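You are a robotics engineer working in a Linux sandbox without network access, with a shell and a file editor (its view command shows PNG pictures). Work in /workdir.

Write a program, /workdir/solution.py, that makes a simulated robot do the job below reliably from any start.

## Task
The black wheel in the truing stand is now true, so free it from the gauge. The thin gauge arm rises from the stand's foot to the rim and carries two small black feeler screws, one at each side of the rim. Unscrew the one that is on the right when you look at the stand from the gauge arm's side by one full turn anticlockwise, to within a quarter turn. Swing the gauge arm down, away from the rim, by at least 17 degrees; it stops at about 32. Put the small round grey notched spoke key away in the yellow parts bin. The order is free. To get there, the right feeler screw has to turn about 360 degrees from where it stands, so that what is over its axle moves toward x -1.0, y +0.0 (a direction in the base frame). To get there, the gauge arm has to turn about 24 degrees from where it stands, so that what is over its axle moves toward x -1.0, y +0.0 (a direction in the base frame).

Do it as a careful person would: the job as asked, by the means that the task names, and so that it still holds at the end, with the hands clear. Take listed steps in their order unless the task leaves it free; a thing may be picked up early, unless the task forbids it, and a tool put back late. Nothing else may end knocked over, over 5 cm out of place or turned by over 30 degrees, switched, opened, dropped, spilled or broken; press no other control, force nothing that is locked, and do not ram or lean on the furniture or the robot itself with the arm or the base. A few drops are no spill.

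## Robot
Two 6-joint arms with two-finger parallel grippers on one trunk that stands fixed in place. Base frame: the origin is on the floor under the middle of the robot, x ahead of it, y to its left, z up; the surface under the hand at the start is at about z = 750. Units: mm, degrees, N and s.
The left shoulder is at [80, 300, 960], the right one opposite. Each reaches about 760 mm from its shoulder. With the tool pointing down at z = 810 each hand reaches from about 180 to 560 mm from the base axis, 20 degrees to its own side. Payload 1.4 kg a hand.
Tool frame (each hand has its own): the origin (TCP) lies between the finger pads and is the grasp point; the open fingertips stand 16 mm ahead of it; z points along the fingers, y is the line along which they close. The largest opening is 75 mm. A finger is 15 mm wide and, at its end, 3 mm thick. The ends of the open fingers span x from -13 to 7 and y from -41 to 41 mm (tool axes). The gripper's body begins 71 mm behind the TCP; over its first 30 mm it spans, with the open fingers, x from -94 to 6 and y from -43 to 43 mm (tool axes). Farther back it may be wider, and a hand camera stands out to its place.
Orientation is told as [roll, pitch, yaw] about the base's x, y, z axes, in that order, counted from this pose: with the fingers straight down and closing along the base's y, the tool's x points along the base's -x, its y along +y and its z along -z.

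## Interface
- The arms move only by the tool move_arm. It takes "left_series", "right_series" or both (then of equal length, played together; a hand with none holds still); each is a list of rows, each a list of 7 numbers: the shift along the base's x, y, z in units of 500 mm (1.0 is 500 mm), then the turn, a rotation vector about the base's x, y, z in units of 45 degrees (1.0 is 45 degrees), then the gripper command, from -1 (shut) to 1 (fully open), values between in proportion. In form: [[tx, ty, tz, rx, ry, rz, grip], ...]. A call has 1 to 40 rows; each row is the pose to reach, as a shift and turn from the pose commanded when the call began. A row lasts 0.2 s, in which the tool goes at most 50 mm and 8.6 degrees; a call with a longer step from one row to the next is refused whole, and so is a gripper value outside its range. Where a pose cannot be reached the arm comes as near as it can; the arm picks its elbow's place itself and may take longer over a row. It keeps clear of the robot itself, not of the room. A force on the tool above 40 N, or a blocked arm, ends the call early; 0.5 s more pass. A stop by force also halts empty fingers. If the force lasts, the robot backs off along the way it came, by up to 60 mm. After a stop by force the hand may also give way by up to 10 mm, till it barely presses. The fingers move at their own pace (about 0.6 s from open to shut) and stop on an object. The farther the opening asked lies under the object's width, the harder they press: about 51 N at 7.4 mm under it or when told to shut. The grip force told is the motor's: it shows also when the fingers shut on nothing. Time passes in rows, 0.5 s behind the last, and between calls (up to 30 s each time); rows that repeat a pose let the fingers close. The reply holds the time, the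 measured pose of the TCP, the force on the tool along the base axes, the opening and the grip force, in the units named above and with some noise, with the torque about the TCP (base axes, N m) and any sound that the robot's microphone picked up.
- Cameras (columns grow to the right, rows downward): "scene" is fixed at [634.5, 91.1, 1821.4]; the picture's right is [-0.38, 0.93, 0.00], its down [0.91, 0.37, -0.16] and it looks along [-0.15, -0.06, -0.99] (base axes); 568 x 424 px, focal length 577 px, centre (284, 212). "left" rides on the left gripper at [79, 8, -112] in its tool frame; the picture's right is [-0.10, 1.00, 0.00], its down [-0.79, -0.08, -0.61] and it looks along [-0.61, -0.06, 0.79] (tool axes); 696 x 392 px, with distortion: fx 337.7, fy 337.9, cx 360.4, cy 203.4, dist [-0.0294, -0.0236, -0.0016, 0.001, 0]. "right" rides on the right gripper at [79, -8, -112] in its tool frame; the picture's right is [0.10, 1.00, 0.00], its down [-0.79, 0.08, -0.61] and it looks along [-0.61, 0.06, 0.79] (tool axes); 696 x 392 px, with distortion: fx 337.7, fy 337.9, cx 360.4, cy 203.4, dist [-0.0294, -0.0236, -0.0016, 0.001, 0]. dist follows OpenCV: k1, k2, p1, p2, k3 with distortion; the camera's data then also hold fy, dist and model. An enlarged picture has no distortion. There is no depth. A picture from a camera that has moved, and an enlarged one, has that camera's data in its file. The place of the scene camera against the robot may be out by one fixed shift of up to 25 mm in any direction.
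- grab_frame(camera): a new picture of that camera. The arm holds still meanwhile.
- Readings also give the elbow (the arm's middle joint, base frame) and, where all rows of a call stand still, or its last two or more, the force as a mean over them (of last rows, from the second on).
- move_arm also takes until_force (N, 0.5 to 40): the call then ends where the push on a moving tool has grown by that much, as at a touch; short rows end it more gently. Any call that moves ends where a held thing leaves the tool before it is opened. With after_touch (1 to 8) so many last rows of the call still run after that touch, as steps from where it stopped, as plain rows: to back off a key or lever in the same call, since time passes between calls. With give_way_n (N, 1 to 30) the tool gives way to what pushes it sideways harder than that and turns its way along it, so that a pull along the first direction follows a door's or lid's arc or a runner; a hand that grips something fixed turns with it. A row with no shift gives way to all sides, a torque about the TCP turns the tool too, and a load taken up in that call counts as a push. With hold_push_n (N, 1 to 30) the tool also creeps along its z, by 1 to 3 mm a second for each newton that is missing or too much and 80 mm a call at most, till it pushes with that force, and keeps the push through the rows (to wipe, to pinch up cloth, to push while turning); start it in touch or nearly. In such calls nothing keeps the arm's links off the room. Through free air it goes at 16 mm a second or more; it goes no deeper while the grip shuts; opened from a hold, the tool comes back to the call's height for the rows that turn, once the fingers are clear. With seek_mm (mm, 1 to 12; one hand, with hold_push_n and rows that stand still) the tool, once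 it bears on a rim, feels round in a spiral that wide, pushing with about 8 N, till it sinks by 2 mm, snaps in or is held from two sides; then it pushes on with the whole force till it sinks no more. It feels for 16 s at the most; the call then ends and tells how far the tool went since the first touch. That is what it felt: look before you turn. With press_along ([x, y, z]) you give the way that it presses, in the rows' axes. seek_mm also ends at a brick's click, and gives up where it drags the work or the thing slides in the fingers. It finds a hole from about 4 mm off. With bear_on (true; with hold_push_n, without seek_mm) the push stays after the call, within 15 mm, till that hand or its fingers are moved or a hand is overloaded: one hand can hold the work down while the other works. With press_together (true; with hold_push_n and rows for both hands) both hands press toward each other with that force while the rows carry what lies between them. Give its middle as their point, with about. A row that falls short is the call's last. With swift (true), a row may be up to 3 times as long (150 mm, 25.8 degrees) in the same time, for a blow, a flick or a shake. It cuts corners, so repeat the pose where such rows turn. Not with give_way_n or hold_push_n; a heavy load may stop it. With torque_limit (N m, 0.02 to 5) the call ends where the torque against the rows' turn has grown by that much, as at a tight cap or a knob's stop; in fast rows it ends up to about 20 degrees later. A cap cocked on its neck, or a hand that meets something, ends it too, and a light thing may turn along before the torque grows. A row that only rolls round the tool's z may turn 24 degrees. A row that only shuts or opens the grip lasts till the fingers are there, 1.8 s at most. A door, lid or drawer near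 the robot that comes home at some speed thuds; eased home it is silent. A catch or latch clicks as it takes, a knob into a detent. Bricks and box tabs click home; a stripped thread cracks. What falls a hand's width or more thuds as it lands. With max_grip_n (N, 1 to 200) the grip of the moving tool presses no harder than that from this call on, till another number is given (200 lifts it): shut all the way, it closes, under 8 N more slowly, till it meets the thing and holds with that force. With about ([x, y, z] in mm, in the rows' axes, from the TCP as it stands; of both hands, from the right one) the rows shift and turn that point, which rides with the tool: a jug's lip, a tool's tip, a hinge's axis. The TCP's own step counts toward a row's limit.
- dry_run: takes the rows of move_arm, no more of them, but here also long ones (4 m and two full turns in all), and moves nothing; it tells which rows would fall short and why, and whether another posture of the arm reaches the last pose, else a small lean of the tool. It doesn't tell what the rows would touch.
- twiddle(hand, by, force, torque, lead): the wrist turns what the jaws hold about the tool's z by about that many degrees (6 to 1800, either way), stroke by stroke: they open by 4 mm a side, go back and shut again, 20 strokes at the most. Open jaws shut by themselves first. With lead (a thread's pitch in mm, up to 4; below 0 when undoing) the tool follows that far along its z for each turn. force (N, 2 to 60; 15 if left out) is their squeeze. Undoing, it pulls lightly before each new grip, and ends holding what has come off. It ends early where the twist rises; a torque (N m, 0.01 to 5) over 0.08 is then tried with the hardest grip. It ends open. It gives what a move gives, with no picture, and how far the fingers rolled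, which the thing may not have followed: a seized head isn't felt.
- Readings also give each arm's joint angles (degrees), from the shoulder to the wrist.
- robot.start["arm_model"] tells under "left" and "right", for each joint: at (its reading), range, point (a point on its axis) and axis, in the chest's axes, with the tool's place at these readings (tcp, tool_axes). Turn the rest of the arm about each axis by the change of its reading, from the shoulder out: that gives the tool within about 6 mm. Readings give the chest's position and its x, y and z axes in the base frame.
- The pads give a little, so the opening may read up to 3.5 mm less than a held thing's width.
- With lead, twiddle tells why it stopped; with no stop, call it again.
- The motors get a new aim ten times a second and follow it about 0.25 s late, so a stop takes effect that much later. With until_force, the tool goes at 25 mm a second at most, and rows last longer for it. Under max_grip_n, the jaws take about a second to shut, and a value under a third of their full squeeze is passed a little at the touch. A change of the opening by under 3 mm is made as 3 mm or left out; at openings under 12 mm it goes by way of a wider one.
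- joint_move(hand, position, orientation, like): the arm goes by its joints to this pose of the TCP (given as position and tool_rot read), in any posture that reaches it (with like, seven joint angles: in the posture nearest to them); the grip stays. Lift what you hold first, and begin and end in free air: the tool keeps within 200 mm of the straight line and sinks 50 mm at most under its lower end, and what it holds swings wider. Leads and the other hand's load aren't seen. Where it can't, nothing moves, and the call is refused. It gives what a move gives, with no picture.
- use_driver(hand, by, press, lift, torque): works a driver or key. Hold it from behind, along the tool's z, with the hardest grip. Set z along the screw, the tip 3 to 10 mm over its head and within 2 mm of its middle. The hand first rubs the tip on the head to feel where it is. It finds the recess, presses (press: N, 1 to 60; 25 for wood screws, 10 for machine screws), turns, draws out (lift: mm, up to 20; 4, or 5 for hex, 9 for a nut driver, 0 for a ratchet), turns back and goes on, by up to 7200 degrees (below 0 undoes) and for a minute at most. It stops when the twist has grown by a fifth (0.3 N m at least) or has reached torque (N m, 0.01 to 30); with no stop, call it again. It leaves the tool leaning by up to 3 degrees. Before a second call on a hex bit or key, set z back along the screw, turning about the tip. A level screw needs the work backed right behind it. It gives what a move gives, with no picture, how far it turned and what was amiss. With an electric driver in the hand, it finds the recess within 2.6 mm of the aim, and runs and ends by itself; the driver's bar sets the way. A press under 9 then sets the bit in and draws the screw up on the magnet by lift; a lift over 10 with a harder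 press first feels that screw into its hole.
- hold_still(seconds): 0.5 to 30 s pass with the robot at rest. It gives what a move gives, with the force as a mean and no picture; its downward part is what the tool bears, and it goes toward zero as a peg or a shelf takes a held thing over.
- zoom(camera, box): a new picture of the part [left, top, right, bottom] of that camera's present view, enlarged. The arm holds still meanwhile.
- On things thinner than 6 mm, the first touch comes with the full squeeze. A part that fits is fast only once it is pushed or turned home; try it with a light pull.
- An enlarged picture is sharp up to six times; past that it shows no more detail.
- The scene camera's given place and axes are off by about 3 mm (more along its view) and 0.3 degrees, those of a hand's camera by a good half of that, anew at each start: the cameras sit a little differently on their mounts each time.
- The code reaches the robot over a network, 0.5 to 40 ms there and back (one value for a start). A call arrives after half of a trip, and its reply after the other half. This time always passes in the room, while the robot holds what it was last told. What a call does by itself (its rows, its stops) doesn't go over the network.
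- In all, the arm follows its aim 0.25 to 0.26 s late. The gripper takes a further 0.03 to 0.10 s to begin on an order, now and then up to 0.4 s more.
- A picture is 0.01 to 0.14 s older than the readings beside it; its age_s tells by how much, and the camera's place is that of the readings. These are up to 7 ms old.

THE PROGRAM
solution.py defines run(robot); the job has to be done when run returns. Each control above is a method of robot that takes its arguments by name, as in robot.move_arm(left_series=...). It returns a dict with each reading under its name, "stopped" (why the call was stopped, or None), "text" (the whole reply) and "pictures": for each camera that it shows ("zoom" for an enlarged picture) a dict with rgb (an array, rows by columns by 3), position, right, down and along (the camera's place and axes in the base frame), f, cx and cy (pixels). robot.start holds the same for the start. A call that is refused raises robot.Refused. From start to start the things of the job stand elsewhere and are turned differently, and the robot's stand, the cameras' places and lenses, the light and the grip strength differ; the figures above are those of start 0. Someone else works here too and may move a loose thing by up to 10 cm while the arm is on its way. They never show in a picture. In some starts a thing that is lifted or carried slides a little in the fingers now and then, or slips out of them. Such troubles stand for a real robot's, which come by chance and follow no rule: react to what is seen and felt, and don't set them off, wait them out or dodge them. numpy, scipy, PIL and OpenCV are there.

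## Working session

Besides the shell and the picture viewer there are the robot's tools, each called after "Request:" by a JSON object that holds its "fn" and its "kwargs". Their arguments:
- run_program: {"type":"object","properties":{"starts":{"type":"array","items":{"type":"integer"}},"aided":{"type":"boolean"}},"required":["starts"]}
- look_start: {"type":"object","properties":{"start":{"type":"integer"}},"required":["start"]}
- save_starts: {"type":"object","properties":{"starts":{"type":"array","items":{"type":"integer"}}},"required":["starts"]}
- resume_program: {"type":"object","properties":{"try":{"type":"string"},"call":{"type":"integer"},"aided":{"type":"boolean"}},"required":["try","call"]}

Start 0 reads:
t: 0.0
left_position: [397.3, 303.1, 885.4]
left_tool_rot: [0.4, -0.2, 0.0]
left_wrist_force: [-0.6, -0.4, 1.0]
left_ft_torque: [0.03, 0.0, 0.0]
left_width: 75.0
left_grasp_force: 0.1
left_joint angles: [-0.3, 26.6, 0.0, 93.3, 59.9, 90.4, -0.3]
left_elbow: [198.1, 301.0, 1196.0]
right_position: [397.8, -299.8, 884.7]
right_tool_rot: [0.4, -0.3, 0.1]
right_wrist_force: [0.2, 0.5, 0.2]
right_ft_torque: [-0.02, 0.02, -0.01]
right_width: 75.0
right_grasp_force: 0.0
right_joint angles: [-0.1, 26.7, 0.0, 93.3, 59.7, 89.6, -0.2]
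right_elbow: [198.9, -300.1, 1196.2]
chest position: [-0.0, -0.0, 960.1]
chest axes: [[1.0, 0.0, 0.0], [0.0, 1.0, 0.0], [0.0, 0.0, 1.0]]
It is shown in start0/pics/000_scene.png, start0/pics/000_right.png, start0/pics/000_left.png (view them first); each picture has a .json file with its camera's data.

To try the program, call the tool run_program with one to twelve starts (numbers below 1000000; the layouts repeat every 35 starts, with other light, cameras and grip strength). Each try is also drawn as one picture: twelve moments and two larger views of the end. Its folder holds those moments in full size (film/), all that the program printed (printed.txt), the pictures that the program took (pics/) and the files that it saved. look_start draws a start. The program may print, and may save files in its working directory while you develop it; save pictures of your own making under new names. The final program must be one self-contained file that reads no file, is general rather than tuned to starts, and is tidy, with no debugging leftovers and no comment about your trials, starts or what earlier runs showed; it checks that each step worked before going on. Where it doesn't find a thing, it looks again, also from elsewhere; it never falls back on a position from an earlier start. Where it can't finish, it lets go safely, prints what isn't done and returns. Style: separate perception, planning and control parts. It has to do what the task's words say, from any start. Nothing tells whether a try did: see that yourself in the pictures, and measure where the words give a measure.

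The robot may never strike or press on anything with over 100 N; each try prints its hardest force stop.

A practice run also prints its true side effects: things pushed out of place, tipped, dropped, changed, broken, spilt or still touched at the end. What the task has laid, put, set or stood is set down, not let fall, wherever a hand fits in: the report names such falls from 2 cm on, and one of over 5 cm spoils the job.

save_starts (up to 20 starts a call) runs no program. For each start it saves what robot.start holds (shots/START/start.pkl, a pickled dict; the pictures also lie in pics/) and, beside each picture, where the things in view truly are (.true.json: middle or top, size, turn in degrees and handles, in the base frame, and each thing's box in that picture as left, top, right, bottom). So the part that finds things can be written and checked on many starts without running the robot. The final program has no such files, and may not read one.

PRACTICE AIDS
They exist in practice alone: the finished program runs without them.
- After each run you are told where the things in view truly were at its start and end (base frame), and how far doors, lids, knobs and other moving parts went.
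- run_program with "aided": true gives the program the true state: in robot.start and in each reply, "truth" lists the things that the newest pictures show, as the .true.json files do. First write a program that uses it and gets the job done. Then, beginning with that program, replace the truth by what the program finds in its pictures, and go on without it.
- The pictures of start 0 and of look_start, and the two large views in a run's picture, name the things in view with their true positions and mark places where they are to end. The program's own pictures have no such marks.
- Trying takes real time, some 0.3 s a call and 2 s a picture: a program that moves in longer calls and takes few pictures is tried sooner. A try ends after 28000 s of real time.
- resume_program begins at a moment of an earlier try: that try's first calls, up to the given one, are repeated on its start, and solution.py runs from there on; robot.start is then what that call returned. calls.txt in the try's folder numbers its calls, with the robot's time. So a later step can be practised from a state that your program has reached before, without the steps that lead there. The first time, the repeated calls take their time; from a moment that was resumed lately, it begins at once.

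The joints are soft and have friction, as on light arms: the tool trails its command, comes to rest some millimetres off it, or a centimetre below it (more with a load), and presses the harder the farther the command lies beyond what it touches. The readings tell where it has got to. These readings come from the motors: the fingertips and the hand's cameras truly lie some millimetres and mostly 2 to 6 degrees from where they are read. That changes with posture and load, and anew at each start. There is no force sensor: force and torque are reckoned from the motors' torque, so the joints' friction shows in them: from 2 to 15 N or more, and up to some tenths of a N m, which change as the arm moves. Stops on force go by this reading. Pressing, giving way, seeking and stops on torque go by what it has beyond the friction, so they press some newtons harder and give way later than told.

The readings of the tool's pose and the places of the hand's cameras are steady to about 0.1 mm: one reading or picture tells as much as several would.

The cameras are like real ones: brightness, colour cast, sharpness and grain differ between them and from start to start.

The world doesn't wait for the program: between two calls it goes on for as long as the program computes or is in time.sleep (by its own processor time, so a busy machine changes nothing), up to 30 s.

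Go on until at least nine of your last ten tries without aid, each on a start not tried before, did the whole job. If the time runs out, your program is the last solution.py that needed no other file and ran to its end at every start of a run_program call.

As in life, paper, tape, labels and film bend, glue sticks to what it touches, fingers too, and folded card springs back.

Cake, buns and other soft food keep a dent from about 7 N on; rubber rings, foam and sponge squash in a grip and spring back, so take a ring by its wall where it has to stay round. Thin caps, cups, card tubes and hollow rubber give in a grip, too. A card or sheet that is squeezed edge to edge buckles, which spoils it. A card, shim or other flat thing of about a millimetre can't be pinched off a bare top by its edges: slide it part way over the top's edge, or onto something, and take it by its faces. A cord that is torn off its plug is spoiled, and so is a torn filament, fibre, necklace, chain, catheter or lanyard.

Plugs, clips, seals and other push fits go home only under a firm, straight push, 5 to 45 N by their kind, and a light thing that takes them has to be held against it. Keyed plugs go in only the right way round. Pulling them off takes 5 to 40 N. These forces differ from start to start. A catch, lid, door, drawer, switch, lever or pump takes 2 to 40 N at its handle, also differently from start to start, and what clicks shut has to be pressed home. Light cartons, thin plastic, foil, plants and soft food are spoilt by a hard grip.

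```bash
cd /workdir; ls -laR . | head -50; cat start0/pics/*.json; nproc; free -g; python3 -V
```

```text
.:
total 16
drwxr-xr-x  4 agent agent 4096 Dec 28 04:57 .
drwxr-xr-x 22 root  root  4096 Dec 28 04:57 ..
drwxr-xr-x  2 agent agent 4096 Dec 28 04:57 pics
drwxr-xr-x  3 agent agent 4096 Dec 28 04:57 start0

./pics:
total 8
drwxr-xr-x 2 agent agent 4096 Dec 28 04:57 .
drwxr-xr-x 4 agent agent 4096 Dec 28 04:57 ..

./start0:
total 12
drwxr-xr-x 3 agent agent 4096 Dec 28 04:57 .
drwxr-xr-x 4 agent agent 4096 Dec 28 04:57 ..
drwxr-xr-x 2 agent agent 4096 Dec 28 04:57 pics

./start0/pics:
total 980
drwxr-xr-x 2 agent agent   4096 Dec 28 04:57 .
drwxr-xr-x 3 agent agent   4096 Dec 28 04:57 ..
-rw-r--r-- 1 agent agent    274 Jan  1  1970 000_left.json
-rw-r--r-- 1 agent agent 306323 Jan  1  1970 000_left.png
-rw-r--r-- 1 agent agent    274 Jan  1  1970 000_right.json
-rw-r--r-- 1 agent agent 278345 Jan  1  1970 000_right.png
-rw-r--r-- 1 agent agent    195 Jan  1  1970 000_scene.json
-rw-r--r-- 1 agent agent 394043 Jan  1  1970 000_scene.png
{"position": [318.4, 310.1, 998.0], "right": [0.0974, 0.9952, 0.0064], "down": [0.7855, -0.0809, 0.6135], "along": [0.6111, -0.0547, -0.7897], "f": 337.7, "cx": 360.4, "cy": 203.4, "fy": 337.9, "dist": [-0.0294, -0.0236, -0.0016, 0.001, 0], "model": "radial", "age_s": 0.03}{"position": [318.5, -307.1, 996.3], "right": [-0.0993, 0.995, 0.0055], "down": [0.7845, 0.0749, 0.6156], "along": [0.6121, 0.0654, -0.7881], "f": 337.7, "cx": 360.4, "cy": 203.4, "fy": 337.9, "dist": [-0.0294, -0.0236, -0.0016, 0.001, 0], "model": "radial", "age_s": 0.038}{"position": [634.5, 91.1, 1821.4], "right": [-0.3768, 0.9263, 0.0], "down": [0.9138, 0.3717, -0.1639], "along": [-0.1518, -0.0618, -0.9865], "f": 576.9, "cx": 284.0, "cy": 212.0, "age_s": 0.056}2
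               total        used        free      shared  buff/cache   available
Mem:               3           0           3           0           0           3
Swap:              0           0           0
Python 3.13.15
```

View /workdir/start0/pics/000_scene.png

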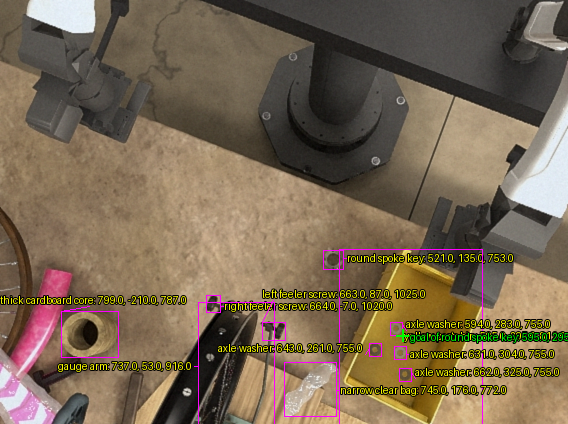

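View /workdir/start0/pics/000_right.png

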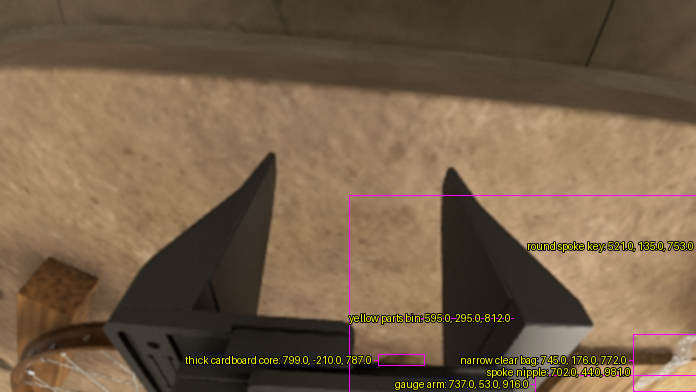

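View /workdir/start0/pics/000_left.png

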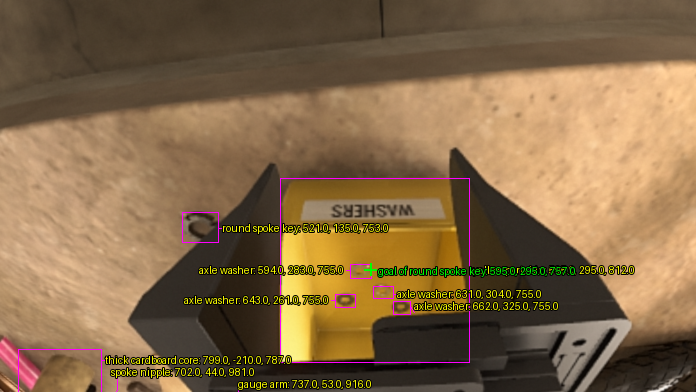

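Request:
{"fn": "save_starts", "kwargs": {"starts": [0,1,2,3,4,5,6,7,8,9,10,11,12,13,14,15,16,17,18,19]}}

```text
shots/0: start.pkl, pics/000_scene.true.json, pics/000_right.true.json, pics/000_left.true.json
shots/1: start.pkl, pics/000_scene.true.json, pics/000_right.true.json, pics/000_left.true.json
shots/2: start.pkl, pics/000_scene.true.json, pics/000_right.true.json, pics/000_left.true.json
shots/3: start.pkl, pics/000_scene.true.json, pics/000_right.true.json, pics/000_left.true.json
shots/4: start.pkl, pics/000_scene.true.json, pics/000_right.true.json, pics/000_left.true.json
shots/5: start.pkl, pics/000_scene.true.json, pics/000_right.true.json, pics/000_left.true.json
shots/6: start.pkl, pics/000_scene.true.json, pics/000_right.true.json, pics/000_left.true.json
shots/7: start.pkl, pics/000_scene.true.json, pics/000_right.true.json, pics/000_left.true.json
shots/8: start.pkl, pics/000_scene.true.json, pics/000_right.true.json, pics/000_left.true.json
shots/9: start.pkl, pics/000_scene.true.json, pics/000_right.true.json, pics/000_left.true.json
shots/10: start.pkl, pics/000_scene.true.json, pics/000_right.true.json, pics/000_left.true.json
shots/11: start.pkl, pics/000_scene.true.json, pics/000_right.true.json, pics/000_left.true.json
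shots/12: start.pkl, pics/000_scene.true.json, pics/000_right.true.json, pics/000_left.true.json
shots/13: start.pkl, pics/000_scene.true.json, pics/000_right.true.json, pics/000_left.true.json
shots/14: start.pkl, pics/000_scene.true.json, pics/000_right.true.json, pics/000_left.true.json
shots/15: start.pkl, pics/000_scene.true.json, pics/000_right.true.json, pics/000_left.true.json
shots/16: start.pkl, pics/000_scene.true.json, pics/000_right.true.json, pics/000_left.true.json
shots/17: start.pkl, pics/000_scene.true.json, pics/000_right.true.json, pics/000_left.true.json
shots/18: start.pkl, pics/000_scene.true.json, pics/000_right.true.json, pics/000_left.true.json
shots/19: start.pkl, pics/000_scene.true.json, pics/000_right.true.json, pics/000_left.true.json
```

Request:
{"fn": "look_start", "kwargs": {"start": 0}}

```text
t: 0.0
left_position: [397.3, 303.1, 885.4]
left_tool_rot: [0.4, -0.2, 0.0]
left_wrist_force: [-0.6, -0.4, 1.0]
left_ft_torque: [0.03, 0.0, 0.0]
left_width: 75.0
left_grasp_force: 0.1
left_joint angles: [-0.3, 26.6, 0.0, 93.3, 59.9, 90.4, -0.3]
left_elbow: [198.1, 301.0, 1196.0]
right_position: [397.8, -299.8, 884.7]
right_tool_rot: [0.4, -0.3, 0.1]
right_wrist_force: [0.2, 0.5, 0.2]
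right_ft_torque: [-0.02, 0.02, -0.01]
right_width: 75.0
right_grasp_force: 0.0
right_joint angles: [-0.1, 26.7, 0.0, 93.3, 59.7, 89.6, -0.2]
right_elbow: [198.9, -300.1, 1196.2]
chest position: [-0.0, -0.0, 960.1]
chest axes: [[1.0, 0.0, 0.0], [0.0, 1.0, 0.0], [0.0, 0.0, 1.0]]
pictures: runs/002_start0/pics/000_scene.png, runs/002_start0/pics/000_right.png, runs/002_start0/pics/000_left.png
```

Request:
{"fn": "save_starts", "kwargs": {"starts": [20,21,22,23,24,25,26,27,28,29,30,31,32,33,34]}}

```text
shots/20: start.pkl, pics/000_scene.true.json, pics/000_right.true.json, pics/000_left.true.json
shots/21: start.pkl, pics/000_scene.true.json, pics/000_right.true.json, pics/000_left.true.json
shots/22: start.pkl, pics/000_scene.true.json, pics/000_right.true.json, pics/000_left.true.json
shots/23: start.pkl, pics/000_scene.true.json, pics/000_right.true.json, pics/000_left.true.json
shots/24: start.pkl, pics/000_scene.true.json, pics/000_right.true.json, pics/000_left.true.json
shots/25: start.pkl, pics/000_scene.true.json, pics/000_right.true.json, pics/000_left.true.json
shots/26: start.pkl, pics/000_scene.true.json, pics/000_right.true.json, pics/000_left.true.json
shots/27: start.pkl, pics/000_scene.true.json, pics/000_right.true.json, pics/000_left.true.json
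shots/28: start.pkl, pics/000_scene.true.json, pics/000_right.true.json, pics/000_left.true.json
shots/29: start.pkl, pics/000_scene.true.json, pics/000_right.true.json, pics/000_left.true.json
shots/30: start.pkl, pics/000_scene.true.json, pics/000_right.true.json, pics/000_left.true.json
shots/31: start.pkl, pics/000_scene.true.json, pics/000_right.true.json, pics/000_left.true.json
shots/32: start.pkl, pics/000_scene.true.json, pics/000_right.true.json, pics/000_left.true.json
shots/33: start.pkl, pics/000_scene.true.json, pics/000_right.true.json, pics/000_left.true.json
shots/34: start.pkl, pics/000_scene.true.json, pics/000_right.true.json, pics/000_left.true.json
```

```bash
cd /workdir; ls shots/0 shots/0/pics; cat shots/0/pics/000_scene.true.json; echo; cat shots/0/pics/000_left.true.json; python3 -c "
import pickle
d=pickle.load(open('shots/0/start.pkl','rb'))
for k,v in d.items():
    if k=='pictures':
        for c,p in v.items(): print(c,{a:(b if a!='rgb' else b.shape) for a,b in p.items()})
    else: print(k,repr(v))
"
```

```text
shots/0:
pics
start.pkl

shots/0/pics:
000_left.json
000_left.png
000_left.true.json
000_right.json
000_right.png
000_right.true.json
000_scene.json
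000_scene.png
000_scene.true.json
{"time_s": 0.0, "things": [{"name": "right feeler screw", "centre": [664.0, -7.0, 1020.0], "handles": [[664.0, -9.0, 1020.0]], "moves": "turns", "axis": [0.0, 1.0, 0.05], "pivot": [664.0, 19.0, 1021.0], "now": -0.0, "shut_open": [2160.0, -1440.0], "box": [206, 295, 220, 312]}, {"name": "gauge arm", "centre": [737.0, 53.0, 916.0], "handles": [[664.0, 76.0, 994.0]], "moves": "turns", "axis": [0.0, -1.0, -0.05], "pivot": [838.0, 66.0, 840.0], "now": 0.5, "shut_open": [0.0, 32.0], "box": [198, 302, 274, 424]}, {"name": "round spoke key", "centre": [521.0, 135.0, 753.0], "size": [35.0, 35.0, 7.0], "yaw": 52.0, "tilt": 0, "foot_top_z": [750.0, 757.0], "box": [323, 250, 343, 269]}, {"name": "yellow parts bin", "centre": [595.0, 295.0, 812.0], "size": [150.0, 235.0, 125.0], "yaw": -94.0, "tilt": 0, "foot_top_z": [750.0, 875.0], "handles": [[481.0, 304.0, 815.0]], "box": [339, 249, 482, 424]}, {"name": "axle washer", "centre": [594.0, 283.0, 755.0], "size": [22.0, 22.0, 2.0], "yaw": -94.0, "tilt": 0, "foot_top_z": [754.0, 756.0], "box": [390, 322, 402, 335]}, {"name": "axle washer", "centre": [631.0, 304.0, 755.0], "size": [22.0, 22.0, 2.0], "yaw": -94.0, "tilt": 0, "foot_top_z": [754.0, 756.0], "box": [394, 346, 406, 359]}, {"name": "axle washer", "centre": [643.0, 261.0, 755.0], "size": [22.0, 22.0, 2.0], "yaw": -94.0, "tilt": 0, "foot_top_z": [754.0, 756.0], "box": [369, 343, 381, 356]}, {"name": "axle washer", "centre": [662.0, 325.0, 755.0], "size": [22.0, 22.0, 2.0], "yaw": -94.0, "tilt": 0, "foot_top_z": [754.0, 756.0], "box": [399, 368, 411, 381]}, {"name": "left feeler screw", "centre": [663.0, 87.0, 1025.0], "handles": [[663.0, 89.0, 1025.0]], "moves": "turns", "axis": [0.0, -1.0, -0.05], "pivot": [663.0, 62.0, 1024.0], "now": 0.0, "shut_open":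 [2160.0, -1440.0], "box": [262, 322, 285, 340]}, {"name": "narrow clear bag", "centre": [745.0, 176.0, 772.0], "corners": [[802.0, 161.0, 778.0], [700.0, 215.0, 753.0], [695.0, 187.0, 753.0], [803.0, 151.0, 775.0]], "top_z": 782.0, "box": [284, 362, 336, 416]}, {"name": "spoke nipple", "centre": [702.0, 44.0, 981.0], "moves": "turns", "axis": [0.8, -0.03, 0.6], "pivot": [700.0, 44.0, 980.0], "now": -15.0, "shut_open": [720.0, -900.0]}, {"name": "thick cardboard core", "centre": [799.0, -210.0, 787.0], "size": [74.0, 70.0, 75.0], "yaw": -90.0, "tilt": 0, "foot_top_z": [750.0, 825.0], "box": [61, 311, 118, 357]}]}
{"time_s": 0.0, "things": [{"name": "right feeler screw", "centre": [664.0, -7.0, 1020.0], "handles": [[664.0, -9.0, 1020.0]], "moves": "turns", "axis": [0.0, 1.0, 0.05], "pivot": [664.0, 19.0, 1021.0], "now": -0.0, "shut_open": [2160.0, -1440.0]}, {"name": "gauge arm", "centre": [737.0, 53.0, 916.0], "handles": [[664.0, 76.0, 994.0]], "moves": "turns", "axis": [0.0, -1.0, -0.05], "pivot": [838.0, 66.0, 840.0], "now": 0.5, "shut_open": [0.0, 32.0], "box": [16, 405, 234, 577]}, {"name": "round spoke key", "centre": [521.0, 135.0, 753.0], "size": [35.0, 35.0, 7.0], "yaw": 52.0, "tilt": 0, "foot_top_z": [750.0, 757.0], "box": [182, 212, 218, 242]}, {"name": "yellow parts bin", "centre": [595.0, 295.0, 812.0], "size": [150.0, 235.0, 125.0], "yaw": -94.0, "tilt": 0, "foot_top_z": [750.0, 875.0], "handles": [[481.0, 304.0, 815.0]], "box": [280, 178, 469, 362]}, {"name": "axle washer", "centre": [594.0, 283.0, 755.0], "size": [22.0, 22.0, 2.0], "yaw": -94.0, "tilt": 0, "foot_top_z": [754.0, 756.0], "box": [350, 264, 371, 278]}, {"name": "axle washer", "centre": [631.0, 304.0, 755.0], "size": [22.0, 22.0, 2.0], "yaw": -94.0, "tilt": 0, "foot_top_z": [754.0, 756.0], "box":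 [373, 286, 393, 298]}, {"name": "axle washer", "centre": [643.0, 261.0, 755.0], "size": [22.0, 22.0, 2.0], "yaw": -94.0, "tilt": 0, "foot_top_z": [754.0, 756.0], "box": [335, 294, 355, 307]}, {"name": "axle washer", "centre": [662.0, 325.0, 755.0], "size": [22.0, 22.0, 2.0], "yaw": -94.0, "tilt": 0, "foot_top_z": [754.0, 756.0], "box": [393, 301, 410, 314]}, {"name": "left feeler screw", "centre": [663.0, 87.0, 1025.0], "handles": [[663.0, 89.0, 1025.0]], "moves": "turns", "axis": [0.0, -1.0, -0.05], "pivot": [663.0, 62.0, 1024.0], "now": 0.0, "shut_open": [2160.0, -1440.0]}, {"name": "narrow clear bag", "centre": [745.0, 176.0, 772.0], "corners": [[802.0, 161.0, 778.0], [700.0, 215.0, 753.0], [695.0, 187.0, 753.0], [803.0, 151.0, 775.0]], "top_z": 782.0}, {"name": "spoke nipple", "centre": [702.0, 44.0, 981.0], "moves": "turns", "axis": [0.8, -0.03, 0.6], "pivot": [700.0, 44.0, 980.0], "now": -15.0, "shut_open": [720.0, -900.0], "box": [111, 524, 123, 534]}, {"name": "thick cardboard core", "centre": [799.0, -210.0, 787.0], "size": [74.0, 70.0, 75.0], "yaw": -90.0, "tilt": 0, "foot_top_z": [750.0, 825.0], "box": [18, 349, 101, 427]}]}stopped None
text 't: 0.0\nleft_position: [397.3, 303.1, 885.4]\nleft_tool_rot: [0.4, -0.2, 0.0]\nleft_wrist_force: [-0.6, -0.4, 1.0]\nleft_ft_torque: [0.03, 0.0, 0.0]\nleft_width: 75.0\nleft_grasp_force: 0.1\nleft_joint angles: [-0.3, 26.6, 0.0, 93.3, 59.9, 90.4, -0.3]\nleft_elbow: [198.1, 301.0, 1196.0]\nright_position: [397.8, -299.8, 884.7]\nright_tool_rot: [0.4, -0.3, 0.1]\nright_wrist_force: [0.2, 0.5, 0.2]\nright_ft_torque: [-0.02, 0.02, -0.01]\nright_width: 75.0\nright_grasp_force: 0.0\nright_joint angles: [-0.1, 26.7, 0.0, 93.3, 59.7, 89.6, -0.2]\nright_elbow: [198.9, -300.1, 1196.2]\nchest position: [-0.0, -0.0, 960.1]\nchest axes: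 [[1.0, 0.0, 0.0], [0.0, 1.0, 0.0], [0.0, 0.0, 1.0]]'
t 0.0
left_position [397.3, 303.1, 885.4]
left_tool_rot [0.4, -0.2, 0.0]
left_wrist_force [-0.6, -0.4, 1.0]
left_ft_torque [0.03, 0.0, 0.0]
left_width 75.0
left_grasp_force 0.1
left_joint angles [-0.3, 26.6, 0.0, 93.3, 59.9, 90.4, -0.3]
left_elbow [198.1, 301.0, 1196.0]
right_position [397.8, -299.8, 884.7]
right_tool_rot [0.4, -0.3, 0.1]
right_wrist_force [0.2, 0.5, 0.2]
right_ft_torque [-0.02, 0.02, -0.01]
right_width 75.0
right_grasp_force 0.0
right_joint angles [-0.1, 26.7, 0.0, 93.3, 59.7, 89.6, -0.2]
right_elbow [198.9, -300.1, 1196.2]
chest position [-0.0, -0.0, 960.1]
chest axes [[1.0, 0.0, 0.0], [0.0, 1.0, 0.0], [0.0, 0.0, 1.0]]
scene {'position': array([ 634.5,   91.1, 1821.4]), 'right': array([-0.3768,  0.9263,  0.    ]), 'down': array([ 0.9138,  0.3717, -0.1639]), 'along': array([-0.1518, -0.0618, -0.9865]), 'f': 576.9, 'cx': 284.0, 'cy': 212.0, 'age_s': 0.056, 'rgb': (424, 568, 3)}
right {'position': array([ 318.5, -307.1,  996.3]), 'right': array([-0.0993,  0.995 ,  0.0055]), 'down': array([0.7845, 0.0749, 0.6156]), 'along': array([ 0.6121,  0.0654, -0.7881]), 'f': 337.7, 'cx': 360.4, 'cy': 203.4, 'fy': 337.9, 'dist': array([-0.0294, -0.0236, -0.0016,  0.001 ,  0.    ]), 'model': 'radial', 'age_s': 0.038, 'rgb': (392, 696, 3)}
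left {'position': array([318.4, 310.1, 998. ]), 'right': array([0.0974, 0.9952, 0.0064]), 'down': array([ 0.7855, -0.0809,  0.6135]), 'along': array([ 0.6111, -0.0547, -0.7897]), 'f': 337.7, 'cx': 360.4, 'cy': 203.4, 'fy': 337.9, 'dist': array([-0.0294, -0.0236, -0.0016,  0.001 ,  0.    ]), 'model': 'radial', 'age_s': 0.03, 'rgb': (392, 696, 3)}
arm_model {'left': {'at': [-0.3, 26.63, 0.0, 93.27, 59.92, 90.38, -0.3], 'range': [[-148.0, 173.0], [-88.0, 118.0], [0.0, 0.0], [2.0, 175.0], [-88.0, 88.0], [2.0, 178.0], [-118.0, 118.0]], 'point': [[60.0, 300.0, -40.9], [80.0, 300.1, 0.0], [80.0, 300.1, 0.0], [198.3, 300.7, 236.0], [440.6, 302.0, 165.9], [480.4, 302.2, 92.0], [441.0, 302.3, 56.6]], 'axis': [[0.0, 0.0, -1.0], [-0.0053, 1.0, 0.0], [0.0, 0.0, 0.0], [-0.0053, 1.0, 0.0], [-0.0053, 1.0, 0.0], [1.0, 0.0053, 0.0033], [-0.0032, -0.0067, 1.0]], 'slides': [False, False, False, False, False, False, False], 'tcp': [397.4, 303.1, -74.5], 'tool_axes': [[-1.0, 0.0, -0.0032], [-0.0001, 1.0, 0.0067], [0.0032, 0.0067, -1.0]]}, 'right': {'at': [-0.12, 26.71, 0.0, 93.31, 59.71, 89.63, -0.22], 'range': [[-148.0, 173.0], [-88.0, 118.0], [0.0, 0.0], [2.0, 175.0], [-88.0, 88.0], [2.0, 178.0], [-118.0, 118.0]], 'point': [[60.0, -300.0, -40.9], [80.0, -300.0, 0.0], [80.0, -300.0, 0.0], [198.7, -300.3, 235.8], [440.8, -300.8, 165.2], [480.7, -300.9, 91.3], [441.3, -300.6, 55.9]], 'axis': [[0.0, 0.0, 1.0], [0.0021, 1.0, 0.0], [0.0, 0.0, 0.0], [0.0021, 1.0, 0.0], [0.0021, 1.0, 0.0], [-1.0, 0.0021, -0.0046], [0.0046, 0.0065, -1.0]], 'slides': [False, False, False, False, False, False, False], 'tcp': [397.9, -299.8, -75.3], 'tool_axes': [[-1.0, -0.0018, -0.0046], [-0.0019, 1.0, 0.0065], [0.0046, 0.0065, -1.0]]}}
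```

```bash
cd /workdir; mkdir -p dev; cat > dev/summ.py <<'E'
import json,pickle,numpy as np
for s in range(35):
    d=pickle.load(open(f'shots/{s}/start.pkl','rb'))
    T={}
    for c in ['scene','left','right']:
        for t in json.load(open(f'shots/{s}/pics/000_{c}.true.json'))['things']:
            T.setdefault(t['name'],t)
    g=T.get('gauge arm');r=T.get('right feeler screw');k=T.get('round spoke key');b=T.get('yellow parts bin')
    print(s,'L',d['left_position'],'R',d['right_position'],'ch',d['chest position'],'cam',d['pictures']['scene']['position'],d['pictures']['scene']['along'])
    if g:print('   gauge',g['pivot'],g['axis'],g['handles'],g['now'],g['shut_open'])
    if r:print('   rs',r['centre'],r['pivot'],r['axis'],r['handles'],r['now'])
    if k:print('   key',k['centre'],k['size'],k['yaw'],k['tilt'], end='')
    if b:print('   bin',b['centre'],b['size'],b['yaw'])
    print('    ',sorted(set(T)-{'gauge arm','right feeler screw','left feeler screw','round spoke key','yellow parts bin','axle washer'}))
E
python3 dev/summ.py
```

```text
0 L [397.3, 303.1, 885.4] R [397.8, -299.8, 884.7] ch [-0.0, -0.0, 960.1] cam [ 634.5   91.1 1821.4] [-0.1518 -0.0618 -0.9865]
   gauge [838.0, 66.0, 840.0] [0.0, -1.0, -0.05] [[664.0, 76.0, 994.0]] 0.5 [0.0, 32.0]
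   rs [664.0, -7.0, 1020.0] [664.0, 19.0, 1021.0] [0.0, 1.0, 0.05] [[664.0, -9.0, 1020.0]] -0.0
   key [521.0, 135.0, 753.0] [35.0, 35.0, 7.0] 52.0 0   bin [595.0, 295.0, 812.0] [150.0, 235.0, 125.0] -94.0
     ['narrow clear bag', 'spoke nipple', 'thick cardboard core']
1 L [398.8, 303.2, 885.1] R [396.5, -303.0, 884.3] ch [0.1, 0.2, 959.9] cam [ 501.7  197.4 2162.4] [ 0.0401 -0.1496 -0.9879]
   gauge [838.0, 16.0, 840.0] [0.0, -1.0, -0.05] [[664.0, 26.0, 994.0]] 0.5 [0.0, 32.0]
   rs [664.0, -57.0, 1020.0] [664.0, -31.0, 1021.0] [0.0, 1.0, 0.05] [[664.0, -59.0, 1020.0]] -0.0
   key [593.0, 134.0, 753.0] [35.0, 35.0, 7.0] 44.0 0   bin [630.0, 280.0, 812.0] [150.0, 235.0, 125.0] -90.0
     ['narrow clear bag', 'spoke nipple', 'thick cardboard core']
2 L [181.8, 618.6, 898.5] R [396.8, -302.4, 884.5] ch [-0.1, 0.1, 959.9] cam [ 228.8  -92.6 1925.5] [ 0.0721  0.2886 -0.9547]
   gauge [617.0, 568.0, 840.0] [0.71, -0.7, -0.05] [[487.0, 452.0, 994.0]] 0.5 [0.0, 32.0]
   rs [545.0, 394.0, 1020.0] [526.0, 412.0, 1021.0] [-0.71, 0.7, 0.05] [[546.0, 393.0, 1020.0]] -0.0
   key [250.0, 393.0, 753.0] [35.0, 35.0, 7.0] 67.0 0   bin [243.0, 595.0, 813.0] [150.0, 235.0, 125.0] -51.0
     ['left handwheel', 'narrow clear bag', 'purple hanger packet', 'truing stand']
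3 L [397.6, 302.8, 889.2] R [396.3, -296.9, 886.5] ch [0.1, -0.1, 959.9] cam [ 692.8   19.1 1827.6] [-0.2218  0.0264 -0.9747]
   gauge [838.0, 16.0, 840.0] [0.0, -1.0, -0.05] [[664.0, 26.0, 994.0]] 0.5 [0.0, 32.0]
   rs [664.0, -57.0, 1020.0] [664.0, -31.0, 1021.0] [0.0, 1.0, 0.05] [[664.0, -59.0, 1020.0]] -0.0
   key [570.0, 100.0, 753.0] [35.0, 35.0, 7.0] 69.0 0   bin [607.0, 276.0, 812.0] [150.0, 235.0, 125.0] 17.0
     ['narrow clear bag', 'spoke nipple', 'thick cardboard core']
4 L [398.1, 301.8, 885.0] R [396.8, -298.9, 884.0] ch [0.0, 0.2, 960.0] cam [ 393.8  115.7 1837.2] [ 0.2187 -0.1015 -0.9705]
   gauge [838.0, 16.0, 840.0] [0.0, -1.0, -0.05] [[664.0, 26.0, 994.0]] 0.5 [0.0, 32.0]
   rs [664.0, -57.0, 1020.0] [664.0, -31.0, 1021.0] [0.0, 1.0, 0.05] [[664.0, -59.0, 1020.0]] -0.0
   key [556.0, 140.0, 753.0] [35.0, 35.0, 7.0] 83.0 0   bin [651.0, 309.0, 812.0] [150.0, 235.0, 125.0] -2.0
     ['narrow clear bag', 'spoke nipple', 'thick cardboard core']
5 L [398.1, 298.9, 885.7] R [396.2, -300.8, 884.6] ch [-0.1, -0.2, 959.9] cam [ 709.6   60.1 1810.8] [-0.2597  0.0447 -0.9647]
   gauge [788.0, 66.0, 840.0] [0.0, -1.0, -0.05] [[614.0, 76.0, 994.0]] 0.5 [0.0, 32.0]
   rs [614.0, -7.0, 1020.0] [614.0, 19.0, 1021.0] [0.0, 1.0, 0.05] [[614.0, -9.0, 1020.0]] -0.0
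   key [424.0, 136.0, 753.0] [35.0, 35.0, 7.0] 36.0 0   bin [540.0, 360.0, 812.0] [150.0, 235.0, 125.0] -88.0
     ['narrow clear bag', 'spoke nipple', 'thick cardboard core']
6 L [398.2, 299.8, 886.0] R [398.3, -300.5, 884.8] ch [-0.2, -0.1, 960.0] cam [ 508.   112.3 1832.3] [ 0.02   -0.1377 -0.9903]
   gauge [838.0, -34.0, 840.0] [0.0, -1.0, -0.05] [[664.0, -24.0, 994.0]] 0.5 [0.0, 32.0]
   rs [664.0, -107.0, 1020.0] [664.0, -81.0, 1021.0] [0.0, 1.0, 0.05] [[664.0, -109.0, 1020.0]] -0.0
   key [576.0, 98.0, 753.0] [35.0, 35.0, 7.0] -106.0 0   bin [599.0, 269.0, 812.0] [150.0, 235.0, 125.0] 6.0
     ['narrow clear bag', 'spoke nipple', 'thick cardboard core']
7 L [398.1, 299.9, 884.7] R [398.2, -303.0, 884.5] ch [-0.0, 0.0, 960.0] cam [ 333.1  301.9 1772.9] [ 0.2039 -0.3082 -0.9292]
   gauge [788.0, 66.0, 840.0] [0.0, -1.0, -0.05] [[614.0, 76.0, 994.0]] 0.5 [0.0, 32.0]
   rs [614.0, -7.0, 1020.0] [614.0, 19.0, 1021.0] [0.0, 1.0, 0.05] [[614.0, -9.0, 1020.0]] -0.0
   key [419.0, 144.0, 753.0] [35.0, 35.0, 7.0] -142.0 0   bin [556.0, 321.0, 812.0] [150.0, 235.0, 125.0] -83.0
     ['narrow clear bag', 'spoke nipple', 'thick cardboard core']
8 L [397.8, 300.4, 886.0] R [398.2, -299.5, 885.0] ch [0.1, -0.0, 959.9] cam [ 725.1  -19.1 1799.2] [-0.2656  0.0488 -0.9628]
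   gauge [838.0, -34.0, 840.0] [0.0, -1.0, -0.05] [[664.0, -24.0, 994.0]] 0.5 [0.0, 32.0]
   rs [664.0, -107.0, 1020.0] [664.0, -81.0, 1021.0] [0.0, 1.0, 0.05] [[664.0, -109.0, 1020.0]] -0.0
   key [482.0, 82.0, 753.0] [35.0, 35.0, 7.0] -75.0 0   bin [611.0, 266.0, 812.0] [150.0, 235.0, 125.0] -96.0
     ['narrow clear bag', 'spoke nipple', 'thick cardboard core']
9 L [398.3, 297.2, 886.2] R [397.7, -303.4, 884.7] ch [-0.0, 0.1, 959.8] cam [ 445.7  158.7 1828. ] [ 0.117  -0.1757 -0.9775]
   gauge [838.0, 16.0, 840.0] [0.0, -1.0, -0.05] [[664.0, 26.0, 994.0]] 0.5 [0.0, 32.0]
   rs [664.0, -57.0, 1020.0] [664.0, -31.0, 1021.0] [0.0, 1.0, 0.05] [[664.0, -59.0, 1020.0]] -0.0
   key [525.0, 124.0, 753.0] [35.0, 35.0, 7.0] 22.0 0   bin [597.0, 303.0, 812.0] [150.0, 235.0, 125.0] 104.0
     ['narrow clear bag', 'spoke nipple', 'thick cardboard core']
10 L [397.7, 299.4, 885.6] R [396.6, -302.6, 884.2] ch [0.0, -0.0, 959.9] cam [ 310.5  415.8 2105.2] [ 0.1504 -0.3481 -0.9253]
   gauge [788.0, -34.0, 840.0] [0.0, -1.0, -0.05] [[614.0, -24.0, 994.0]] 0.5 [0.0, 32.0]
   rs [614.0, -107.0, 1020.0] [614.0, -81.0, 1021.0] [0.0, 1.0, 0.05] [[614.0, -109.0, 1020.0]] -0.0
   key [432.0, 101.0, 753.0] [35.0, 35.0, 7.0] -154.0 0   bin [573.0, 267.0, 812.0] [150.0, 235.0, 125.0] -171.0
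     ['narrow clear bag', 'spoke nipple', 'thick cardboard core']
11 L [396.5, 300.2, 886.2] R [397.6, -299.9, 885.4] ch [0.0, -0.1, 960.1] cam [ 707.9   -3.2 1831.3] [-0.1759  0.0461 -0.9833]
   gauge [838.0, 16.0, 840.0] [0.0, -1.0, -0.05] [[664.0, 26.0, 994.0]] 0.5 [0.0, 32.0]
   rs [664.0, -57.0, 1020.0] [664.0, -31.0, 1021.0] [0.0, 1.0, 0.05] [[664.0, -59.0, 1020.0]] -0.0
   key [572.0, 201.0, 753.0] [35.0, 35.0, 7.0] 45.0 0   bin [587.0, 349.0, 812.0] [150.0, 235.0, 125.0] -97.0
     ['narrow clear bag', 'spoke nipple', 'thick cardboard core']
12 L [397.7, 301.0, 884.7] R [396.0, -302.7, 884.3] ch [0.1, 0.2, 960.1] cam [ 633.   112.6 1815.9] [-0.1613 -0.0971 -0.9821]
   gauge [838.0, 66.0, 840.0] [0.0, -1.0, -0.05] [[664.0, 76.0, 994.0]] 0.5 [0.0, 32.0]
   rs [664.0, -7.0, 1020.0] [664.0, 19.0, 1021.0] [0.0, 1.0, 0.05] [[664.0, -9.0, 1020.0]] -0.0
   key [493.0, 147.0, 753.0] [35.0, 35.0, 7.0] 17.0 0   bin [589.0, 290.0, 812.0] [150.0, 235.0, 125.0] -88.0
     ['narrow clear bag', 'spoke nipple', 'thick cardboard core']
13 L [400.1, 299.0, 885.6] R [397.6, -302.8, 884.3] ch [0.0, -0.1, 960.0] cam [ 408.6  365.8 1811.2] [ 0.1533 -0.3256 -0.933 ]
   gauge [838.0, 66.0, 840.0] [0.0, -1.0, -0.05] [[664.0, 76.0, 994.0]] 0.5 [0.0, 32.0]
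   rs [664.0, -7.0, 1020.0] [664.0, 19.0, 1021.0] [0.0, 1.0, 0.05] [[664.0, -9.0, 1020.0]] -0.0
   key [559.0, 202.0, 753.0] [35.0, 35.0, 7.0] -99.0 0   bin [614.0, 356.0, 812.0] [150.0, 235.0, 125.0] 109.0
     ['narrow clear bag', 'spoke nipple', 'thick cardboard core']
14 L [396.8, 297.2, 889.4] R [397.4, -302.6, 887.5] ch [0.0, 0.0, 960.0] cam [ 447.3   28.2 1815.8] [ 0.1212 -0.0448 -0.9916]
   gauge [838.0, -34.0, 840.0] [0.0, -1.0, -0.05] [[664.0, -24.0, 994.0]] 0.5 [0.0, 32.0]
   rs [664.0, -107.0, 1020.0] [664.0, -81.0, 1021.0] [0.0, 1.0, 0.05] [[664.0, -109.0, 1020.0]] -0.0
   key [490.0, 42.0, 753.0] [35.0, 35.0, 7.0] 129.0 0   bin [608.0, 243.0, 812.0] [150.0, 235.0, 125.0] -112.0
     ['narrow clear bag', 'spoke nipple', 'thick cardboard core']
15 L [396.5, 297.4, 888.2] R [399.4, -299.3, 885.9] ch [0.0, 0.1, 960.1] cam [ 758.3   27.6 2188.1] [-0.1541 -0.0065 -0.988 ]
   gauge [888.0, -34.0, 840.0] [0.0, -1.0, -0.05] [[714.0, -24.0, 994.0]] 0.5 [0.0, 32.0]
   rs [714.0, -107.0, 1020.0] [714.0, -81.0, 1021.0] [0.0, 1.0, 0.05] [[714.0, -109.0, 1020.0]] -0.0
   key [508.0, 99.0, 753.0] [35.0, 35.0, 7.0] 56.0 0   bin [646.0, 257.0, 812.0] [150.0, 235.0, 125.0] 172.0
     ['spoke nipple']
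16 L [397.8, 302.9, 885.0] R [398.6, -302.8, 883.9] ch [0.1, 0.2, 960.0] cam [ 633.1   99.  1846.8] [-1.667e-01 -8.000e-04 -9.860e-01]
   gauge [788.0, 66.0, 840.0] [0.0, -1.0, -0.05] [[614.0, 76.0, 994.0]] 0.5 [0.0, 32.0]
   rs [614.0, -7.0, 1020.0] [614.0, 19.0, 1021.0] [0.0, 1.0, 0.05] [[614.0, -9.0, 1020.0]] -0.0
   key [531.0, 141.0, 753.0] [35.0, 35.0, 7.0] 134.0 0   bin [568.0, 363.0, 812.0] [150.0, 235.0, 125.0] -102.0
     ['narrow clear bag', 'spoke nipple', 'thick cardboard core']
17 L [392.9, 300.7, 890.1] R [398.0, -300.0, 885.5] ch [0.0, 0.1, 960.0] cam [ 346.9  285.5 1808.5] [ 0.2842 -0.2871 -0.9148]
   gauge [888.0, 16.0, 840.0] [0.0, -1.0, -0.05] [[714.0, 26.0, 994.0]] 0.5 [0.0, 32.0]
   rs [714.0, -57.0, 1020.0] [714.0, -31.0, 1021.0] [0.0, 1.0, 0.05] [[714.0, -59.0, 1020.0]] -0.0
   key [545.0, 121.0, 753.0] [35.0, 35.0, 7.0] -154.0 0   bin [639.0, 320.0, 812.0] [150.0, 235.0, 125.0] 65.0
     []
18 L [398.5, 298.8, 886.0] R [397.3, -300.6, 884.4] ch [-0.1, -0.1, 960.1] cam [ 355.9  155.2 1771.1] [ 0.1981 -0.2352 -0.9515]
   gauge [788.0, -34.0, 840.0] [0.0, -1.0, -0.05] [[614.0, -24.0, 994.0]] 0.5 [0.0, 32.0]
   rs [614.0, -107.0, 1020.0] [614.0, -81.0, 1021.0] [0.0, 1.0, 0.05] [[614.0, -109.0, 1020.0]] -0.0
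   key [435.0, 41.0, 753.0] [35.0, 35.0, 7.0] -153.0 0   bin [580.0, 230.0, 812.0] [150.0, 235.0, 125.0] -90.0
     ['narrow clear bag', 'spoke nipple', 'thick cardboard core']
19 L [397.5, 300.6, 886.9] R [398.5, -300.0, 885.6] ch [0.0, -0.4, 960.2] cam [ 607.1   23.4 1798.9] [-0.1719  0.0277 -0.9847]
   gauge [788.0, 16.0, 840.0] [0.0, -1.0, -0.05] [[614.0, 26.0, 994.0]] 0.5 [0.0, 32.0]
   rs [614.0, -57.0, 1020.0] [614.0, -31.0, 1021.0] [0.0, 1.0, 0.05] [[614.0, -59.0, 1020.0]] -0.0
   key [551.0, 81.0, 753.0] [35.0, 35.0, 7.0] 45.0 0   bin [580.0, 280.0, 812.0] [150.0, 235.0, 125.0] -90.0
     ['narrow clear bag', 'spoke nipple', 'thick cardboard core']
20 L [398.3, 302.8, 885.6] R [398.3, -297.3, 884.4] ch [-0.0, 0.1, 960.0] cam [ 634.  -107.5 1793.4] [-0.2255  0.1847 -0.9566]
   gauge [788.0, 16.0, 840.0] [0.0, -1.0, -0.05] [[614.0, 26.0, 994.0]] 0.5 [0.0, 32.0]
   rs [614.0, -57.0, 1020.0] [614.0, -31.0, 1021.0] [0.0, 1.0, 0.05] [[614.0, -59.0, 1020.0]] -0.0
   key [555.0, 145.0, 753.0] [35.0, 35.0, 7.0] 21.0 0   bin [570.0, 293.0, 812.0] [150.0, 235.0, 125.0] -82.0
     ['narrow clear bag', 'thick cardboard core']
21 L [306.3, 300.5, 885.0] R [397.9, -302.8, 884.6] ch [0.1, 0.0, 959.9] cam [ 263.9  207.  1790.2] [ 0.2366 -0.2362 -0.9425]
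   gauge [738.0, 16.0, 840.0] [0.0, -1.0, -0.05] [[564.0, 26.0, 994.0]] 0.5 [0.0, 32.0]
   rs [564.0, -57.0, 1020.0] [564.0, -31.0, 1021.0] [0.0, 1.0, 0.05] [[564.0, -59.0, 1020.0]] -0.0
   key [487.0, 110.0, 753.0] [35.0, 35.0, 7.0] -35.0 0   bin [509.0, 289.0, 812.0] [150.0, 235.0, 125.0] 65.0
     ['black seat pin', 'narrow clear bag', 'right handwheel', 'spoke nipple', 'thick cardboard core']
22 L [399.8, 297.8, 898.3] R [398.2, -299.9, 884.0] ch [-0.1, 0.1, 960.0] cam [ 880.4   80.3 2164.3] [-0.2779  0.0131 -0.9605]
   gauge [838.0, 66.0, 840.0] [0.0, -1.0, -0.05] [[664.0, 76.0, 994.0]] 0.5 [0.0, 32.0]
   rs [664.0, -7.0, 1020.0] [664.0, 19.0, 1021.0] [0.0, 1.0, 0.05] [[664.0, -9.0, 1020.0]] -0.0
   key [472.0, 197.0, 753.0] [35.0, 35.0, 7.0] -125.0 0   bin [600.0, 346.0, 812.0] [150.0, 235.0, 125.0] 108.0
     ['narrow clear bag', 'spoke nipple', 'thick cardboard core']
23 L [397.6, 297.6, 885.3] R [399.9, -299.7, 886.1] ch [-0.1, -0.2, 960.2] cam [ 669.9   67.8 1861.1] [-0.1501 -0.059  -0.9869]
   gauge [888.0, 16.0, 840.0] [0.0, -1.0, -0.05] [[714.0, 26.0, 994.0]] 0.5 [0.0, 32.0]
   rs [714.0, -57.0, 1020.0] [714.0, -31.0, 1021.0] [0.0, 1.0, 0.05] [[714.0, -59.0, 1020.0]] -0.0
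   key [589.0, 82.0, 753.0] [35.0, 35.0, 7.0] -108.0 0   bin [641.0, 297.0, 812.0] [150.0, 235.0, 125.0] -8.0
     ['narrow clear bag']
24 L [397.9, 299.9, 885.2] R [397.4, -303.0, 884.5] ch [0.2, 0.0, 960.0] cam [ 419.5  273.8 2149. ] [ 0.0884 -0.2314 -0.9688]
   gauge [838.0, -34.0, 840.0] [0.0, -1.0, -0.05] [[664.0, -24.0, 994.0]] 0.5 [0.0, 32.0]
   rs [664.0, -107.0, 1020.0] [664.0, -81.0, 1021.0] [0.0, 1.0, 0.05] [[664.0, -109.0, 1020.0]] -0.0
   key [555.0, 47.0, 753.0] [35.0, 35.0, 7.0] 109.0 0   bin [592.0, 248.0, 812.0] [150.0, 235.0, 125.0] -125.0
     ['narrow clear bag', 'spoke nipple', 'thick cardboard core']
25 L [396.0, 299.9, 885.8] R [398.6, -299.2, 884.6] ch [-0.1, 0.0, 960.0] cam [ 343.2  279.7 1776. ] [ 0.2476 -0.3144 -0.9164]
   gauge [838.0, 16.0, 840.0] [0.0, -1.0, -0.05] [[664.0, 26.0, 994.0]] 0.5 [0.0, 32.0]
   rs [664.0, -57.0, 1020.0] [664.0, -31.0, 1021.0] [0.0, 1.0, 0.05] [[664.0, -59.0, 1020.0]] -0.0
   key [485.0, 131.0, 753.0] [35.0, 35.0, 7.0] 78.0 0   bin [603.0, 286.0, 812.0] [150.0, 235.0, 125.0] -109.0
     ['narrow clear bag', 'spoke nipple', 'thick cardboard core']
26 L [396.5, 297.7, 885.6] R [398.1, -302.4, 884.3] ch [-0.1, -0.0, 960.0] cam [ 317.3  373.9 2132. ] [ 0.179  -0.2797 -0.9433]
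   gauge [838.0, 66.0, 840.0] [0.0, -1.0, -0.05] [[664.0, 76.0, 994.0]] 0.5 [0.0, 32.0]
   rs [664.0, -7.0, 1020.0] [664.0, 19.0, 1021.0] [0.0, 1.0, 0.05] [[664.0, -9.0, 1020.0]] -0.0
   key [465.0, 217.0, 753.0] [35.0, 35.0, 7.0] -69.0 0   bin [617.0, 288.0, 812.0] [150.0, 235.0, 125.0] 170.0
     ['narrow clear bag', 'thick cardboard core']
27 L [396.6, 300.7, 887.0] R [398.1, -300.6, 885.6] ch [-0.0, 0.2, 960.0] cam [ 422.1  379.9 1821.9] [ 0.1096 -0.3172 -0.942 ]
   gauge [838.0, 66.0, 840.0] [0.0, -1.0, -0.05] [[664.0, 76.0, 994.0]] 0.5 [0.0, 32.0]
   rs [664.0, -7.0, 1020.0] [664.0, 19.0, 1021.0] [0.0, 1.0, 0.05] [[664.0, -9.0, 1020.0]] -0.0
   key [524.0, 213.0, 753.0] [35.0, 35.0, 7.0] 18.0 0   bin [577.0, 377.0, 812.0] [150.0, 235.0, 125.0] 64.0
     ['narrow clear bag', 'thick cardboard core']
28 L [397.7, 302.1, 884.9] R [394.0, -299.2, 884.5] ch [0.1, 0.1, 960.1] cam [ 694.8 -117.  1826.7] [-0.2005  0.1525 -0.9677]
   gauge [838.0, 16.0, 840.0] [0.0, -1.0, -0.05] [[664.0, 26.0, 994.0]] 0.5 [0.0, 32.0]
   rs [664.0, -57.0, 1020.0] [664.0, -31.0, 1021.0] [0.0, 1.0, 0.05] [[664.0, -59.0, 1020.0]] -0.0
   key [496.0, 129.0, 753.0] [35.0, 35.0, 7.0] -78.0 0   bin [601.0, 314.0, 812.0] [150.0, 235.0, 125.0] 24.0
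     ['narrow clear bag', 'spoke nipple', 'thick cardboard core']
29 L [306.0, 298.6, 885.5] R [394.3, -299.5, 885.2] ch [0.0, -0.0, 960.0] cam [ 344.2  302.9 1788.2] [ 0.1284 -0.3228 -0.9377]
   gauge [788.0, 16.0, 840.0] [0.0, -1.0, -0.05] [[614.0, 26.0, 994.0]] 0.5 [0.0, 32.0]
   rs [614.0, -57.0, 1020.0] [614.0, -31.0, 1021.0] [0.0, 1.0, 0.05] [[614.0, -59.0, 1020.0]] -0.0
   key [447.0, 96.0, 753.0] [35.0, 35.0, 7.0] -18.0 0   bin [499.0, 285.0, 812.0] [150.0, 235.0, 125.0] 25.0
     ['narrow clear bag', 'spoke nipple', 'thick cardboard core']
30 L [394.5, 300.3, 889.0] R [398.1, -300.1, 885.2] ch [0.0, -0.1, 960.2] cam [ 444.9  100.8 1845.3] [ 0.0714 -0.105  -0.9919]
   gauge [788.0, 16.0, 840.0] [0.0, -1.0, -0.05] [[614.0, 26.0, 994.0]] 0.5 [0.0, 32.0]
   rs [614.0, -57.0, 1020.0] [614.0, -31.0, 1021.0] [0.0, 1.0, 0.05] [[614.0, -59.0, 1020.0]] -0.0
   key [419.0, 221.0, 753.0] [35.0, 35.0, 7.0] -71.0 0   bin [557.0, 333.0, 812.0] [150.0, 235.0, 125.0] 179.0
     ['narrow clear bag', 'spoke nipple', 'thick cardboard core']
31 L [397.7, 299.3, 885.7] R [397.4, -302.1, 884.2] ch [-0.2, 0.0, 960.1] cam [ 598.9   -0.  1808.4] [-0.1413  0.0396 -0.9892]
   gauge [838.0, 16.0, 840.0] [0.0, -1.0, -0.05] [[664.0, 26.0, 994.0]] 0.5 [0.0, 32.0]
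   rs [664.0, -57.0, 1020.0] [664.0, -31.0, 1021.0] [0.0, 1.0, 0.05] [[664.0, -59.0, 1020.0]] -0.0
   key [470.0, 139.0, 753.0] [35.0, 35.0, 7.0] -172.0 0   bin [548.0, 273.0, 812.0] [150.0, 235.0, 125.0] 97.0
     ['narrow clear bag', 'spoke nipple', 'thick cardboard core']
32 L [397.5, 301.5, 885.4] R [397.8, -302.9, 884.6] ch [-0.1, -0.1, 959.9] cam [ 455.9  204.8 1785.7] [ 0.0564 -0.2608 -0.9637]
   gauge [788.0, 16.0, 840.0] [0.0, -1.0, -0.05] [[614.0, 26.0, 994.0]] 0.5 [0.0, 32.0]
   rs [614.0, -57.0, 1020.0] [614.0, -31.0, 1021.0] [0.0, 1.0, 0.05] [[614.0, -59.0, 1020.0]] -0.0
   key [560.0, 79.0, 753.0] [35.0, 35.0, 7.0] 92.0 0   bin [580.0, 280.0, 812.0] [150.0, 235.0, 125.0] -90.0
     ['narrow clear bag', 'spoke nipple', 'thick cardboard core']
33 L [397.5, 301.3, 885.5] R [397.2, -297.6, 884.2] ch [0.1, 0.0, 960.1] cam [ 555.8   64.5 1818. ] [-0.1602 -0.0858 -0.9833]
   gauge [738.0, 16.0, 840.0] [0.0, -1.0, -0.05] [[564.0, 26.0, 994.0]] 0.5 [0.0, 32.0]
   rs [564.0, -57.0, 1020.0] [564.0, -31.0, 1021.0] [0.0, 1.0, 0.05] [[564.0, -59.0, 1020.0]] -0.0
   key [498.0, 80.0, 753.0] [35.0, 35.0, 7.0] -133.0 0   bin [507.0, 292.0, 812.0] [150.0, 235.0, 125.0] -67.0
     ['black seat pin', 'narrow clear bag', 'spoke nipple', 'thick cardboard core']
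34 L [397.0, 300.6, 884.9] R [397.6, -302.7, 884.5] ch [0.0, 0.1, 960.0] cam [ 227.   112.4 2150.1] [ 0.2627 -0.1073 -0.9589]
   gauge [788.0, -34.0, 840.0] [0.0, -1.0, -0.05] [[614.0, -24.0, 994.0]] 0.5 [0.0, 32.0]
   rs [614.0, -107.0, 1020.0] [614.0, -81.0, 1021.0] [0.0, 1.0, 0.05] [[614.0, -109.0, 1020.0]] -0.0
   key [456.0, 100.0, 753.0] [35.0, 35.0, 7.0] -52.0 0   bin [530.0, 279.0, 812.0] [150.0, 235.0, 125.0] -79.0
     ['narrow clear bag', 'spoke nipple', 'thick cardboard core']
```

```bash
cd /workdir; cat > dev/mont.py <<'E'
import pickle,numpy as np,cv2
for cam in ['scene']:
  for k in range(0,35,9):
    ims=[]
    for s in range(k,k+9):
        if s<35:
            d=pickle.load(open(f'shots/{s}/start.pkl','rb'))
            im=d['pictures'][cam]['rgb'][:,:,::-1].copy()
            im=cv2.resize(im,(568,424))
            cv2.putText(im,str(s),(5,25),0,1,(0,255,0),2)
        else: im=np.zeros((424,568,3),np.uint8)
        ims.append(im)
    M=np.vstack([np.hstack(ims[i:i+3]) for i in range(0,9,3)])
    cv2.imwrite(f'dev/m_{cam}_{k}.png',M)
E
python3 dev/mont.py
```

```text
(no output)
```

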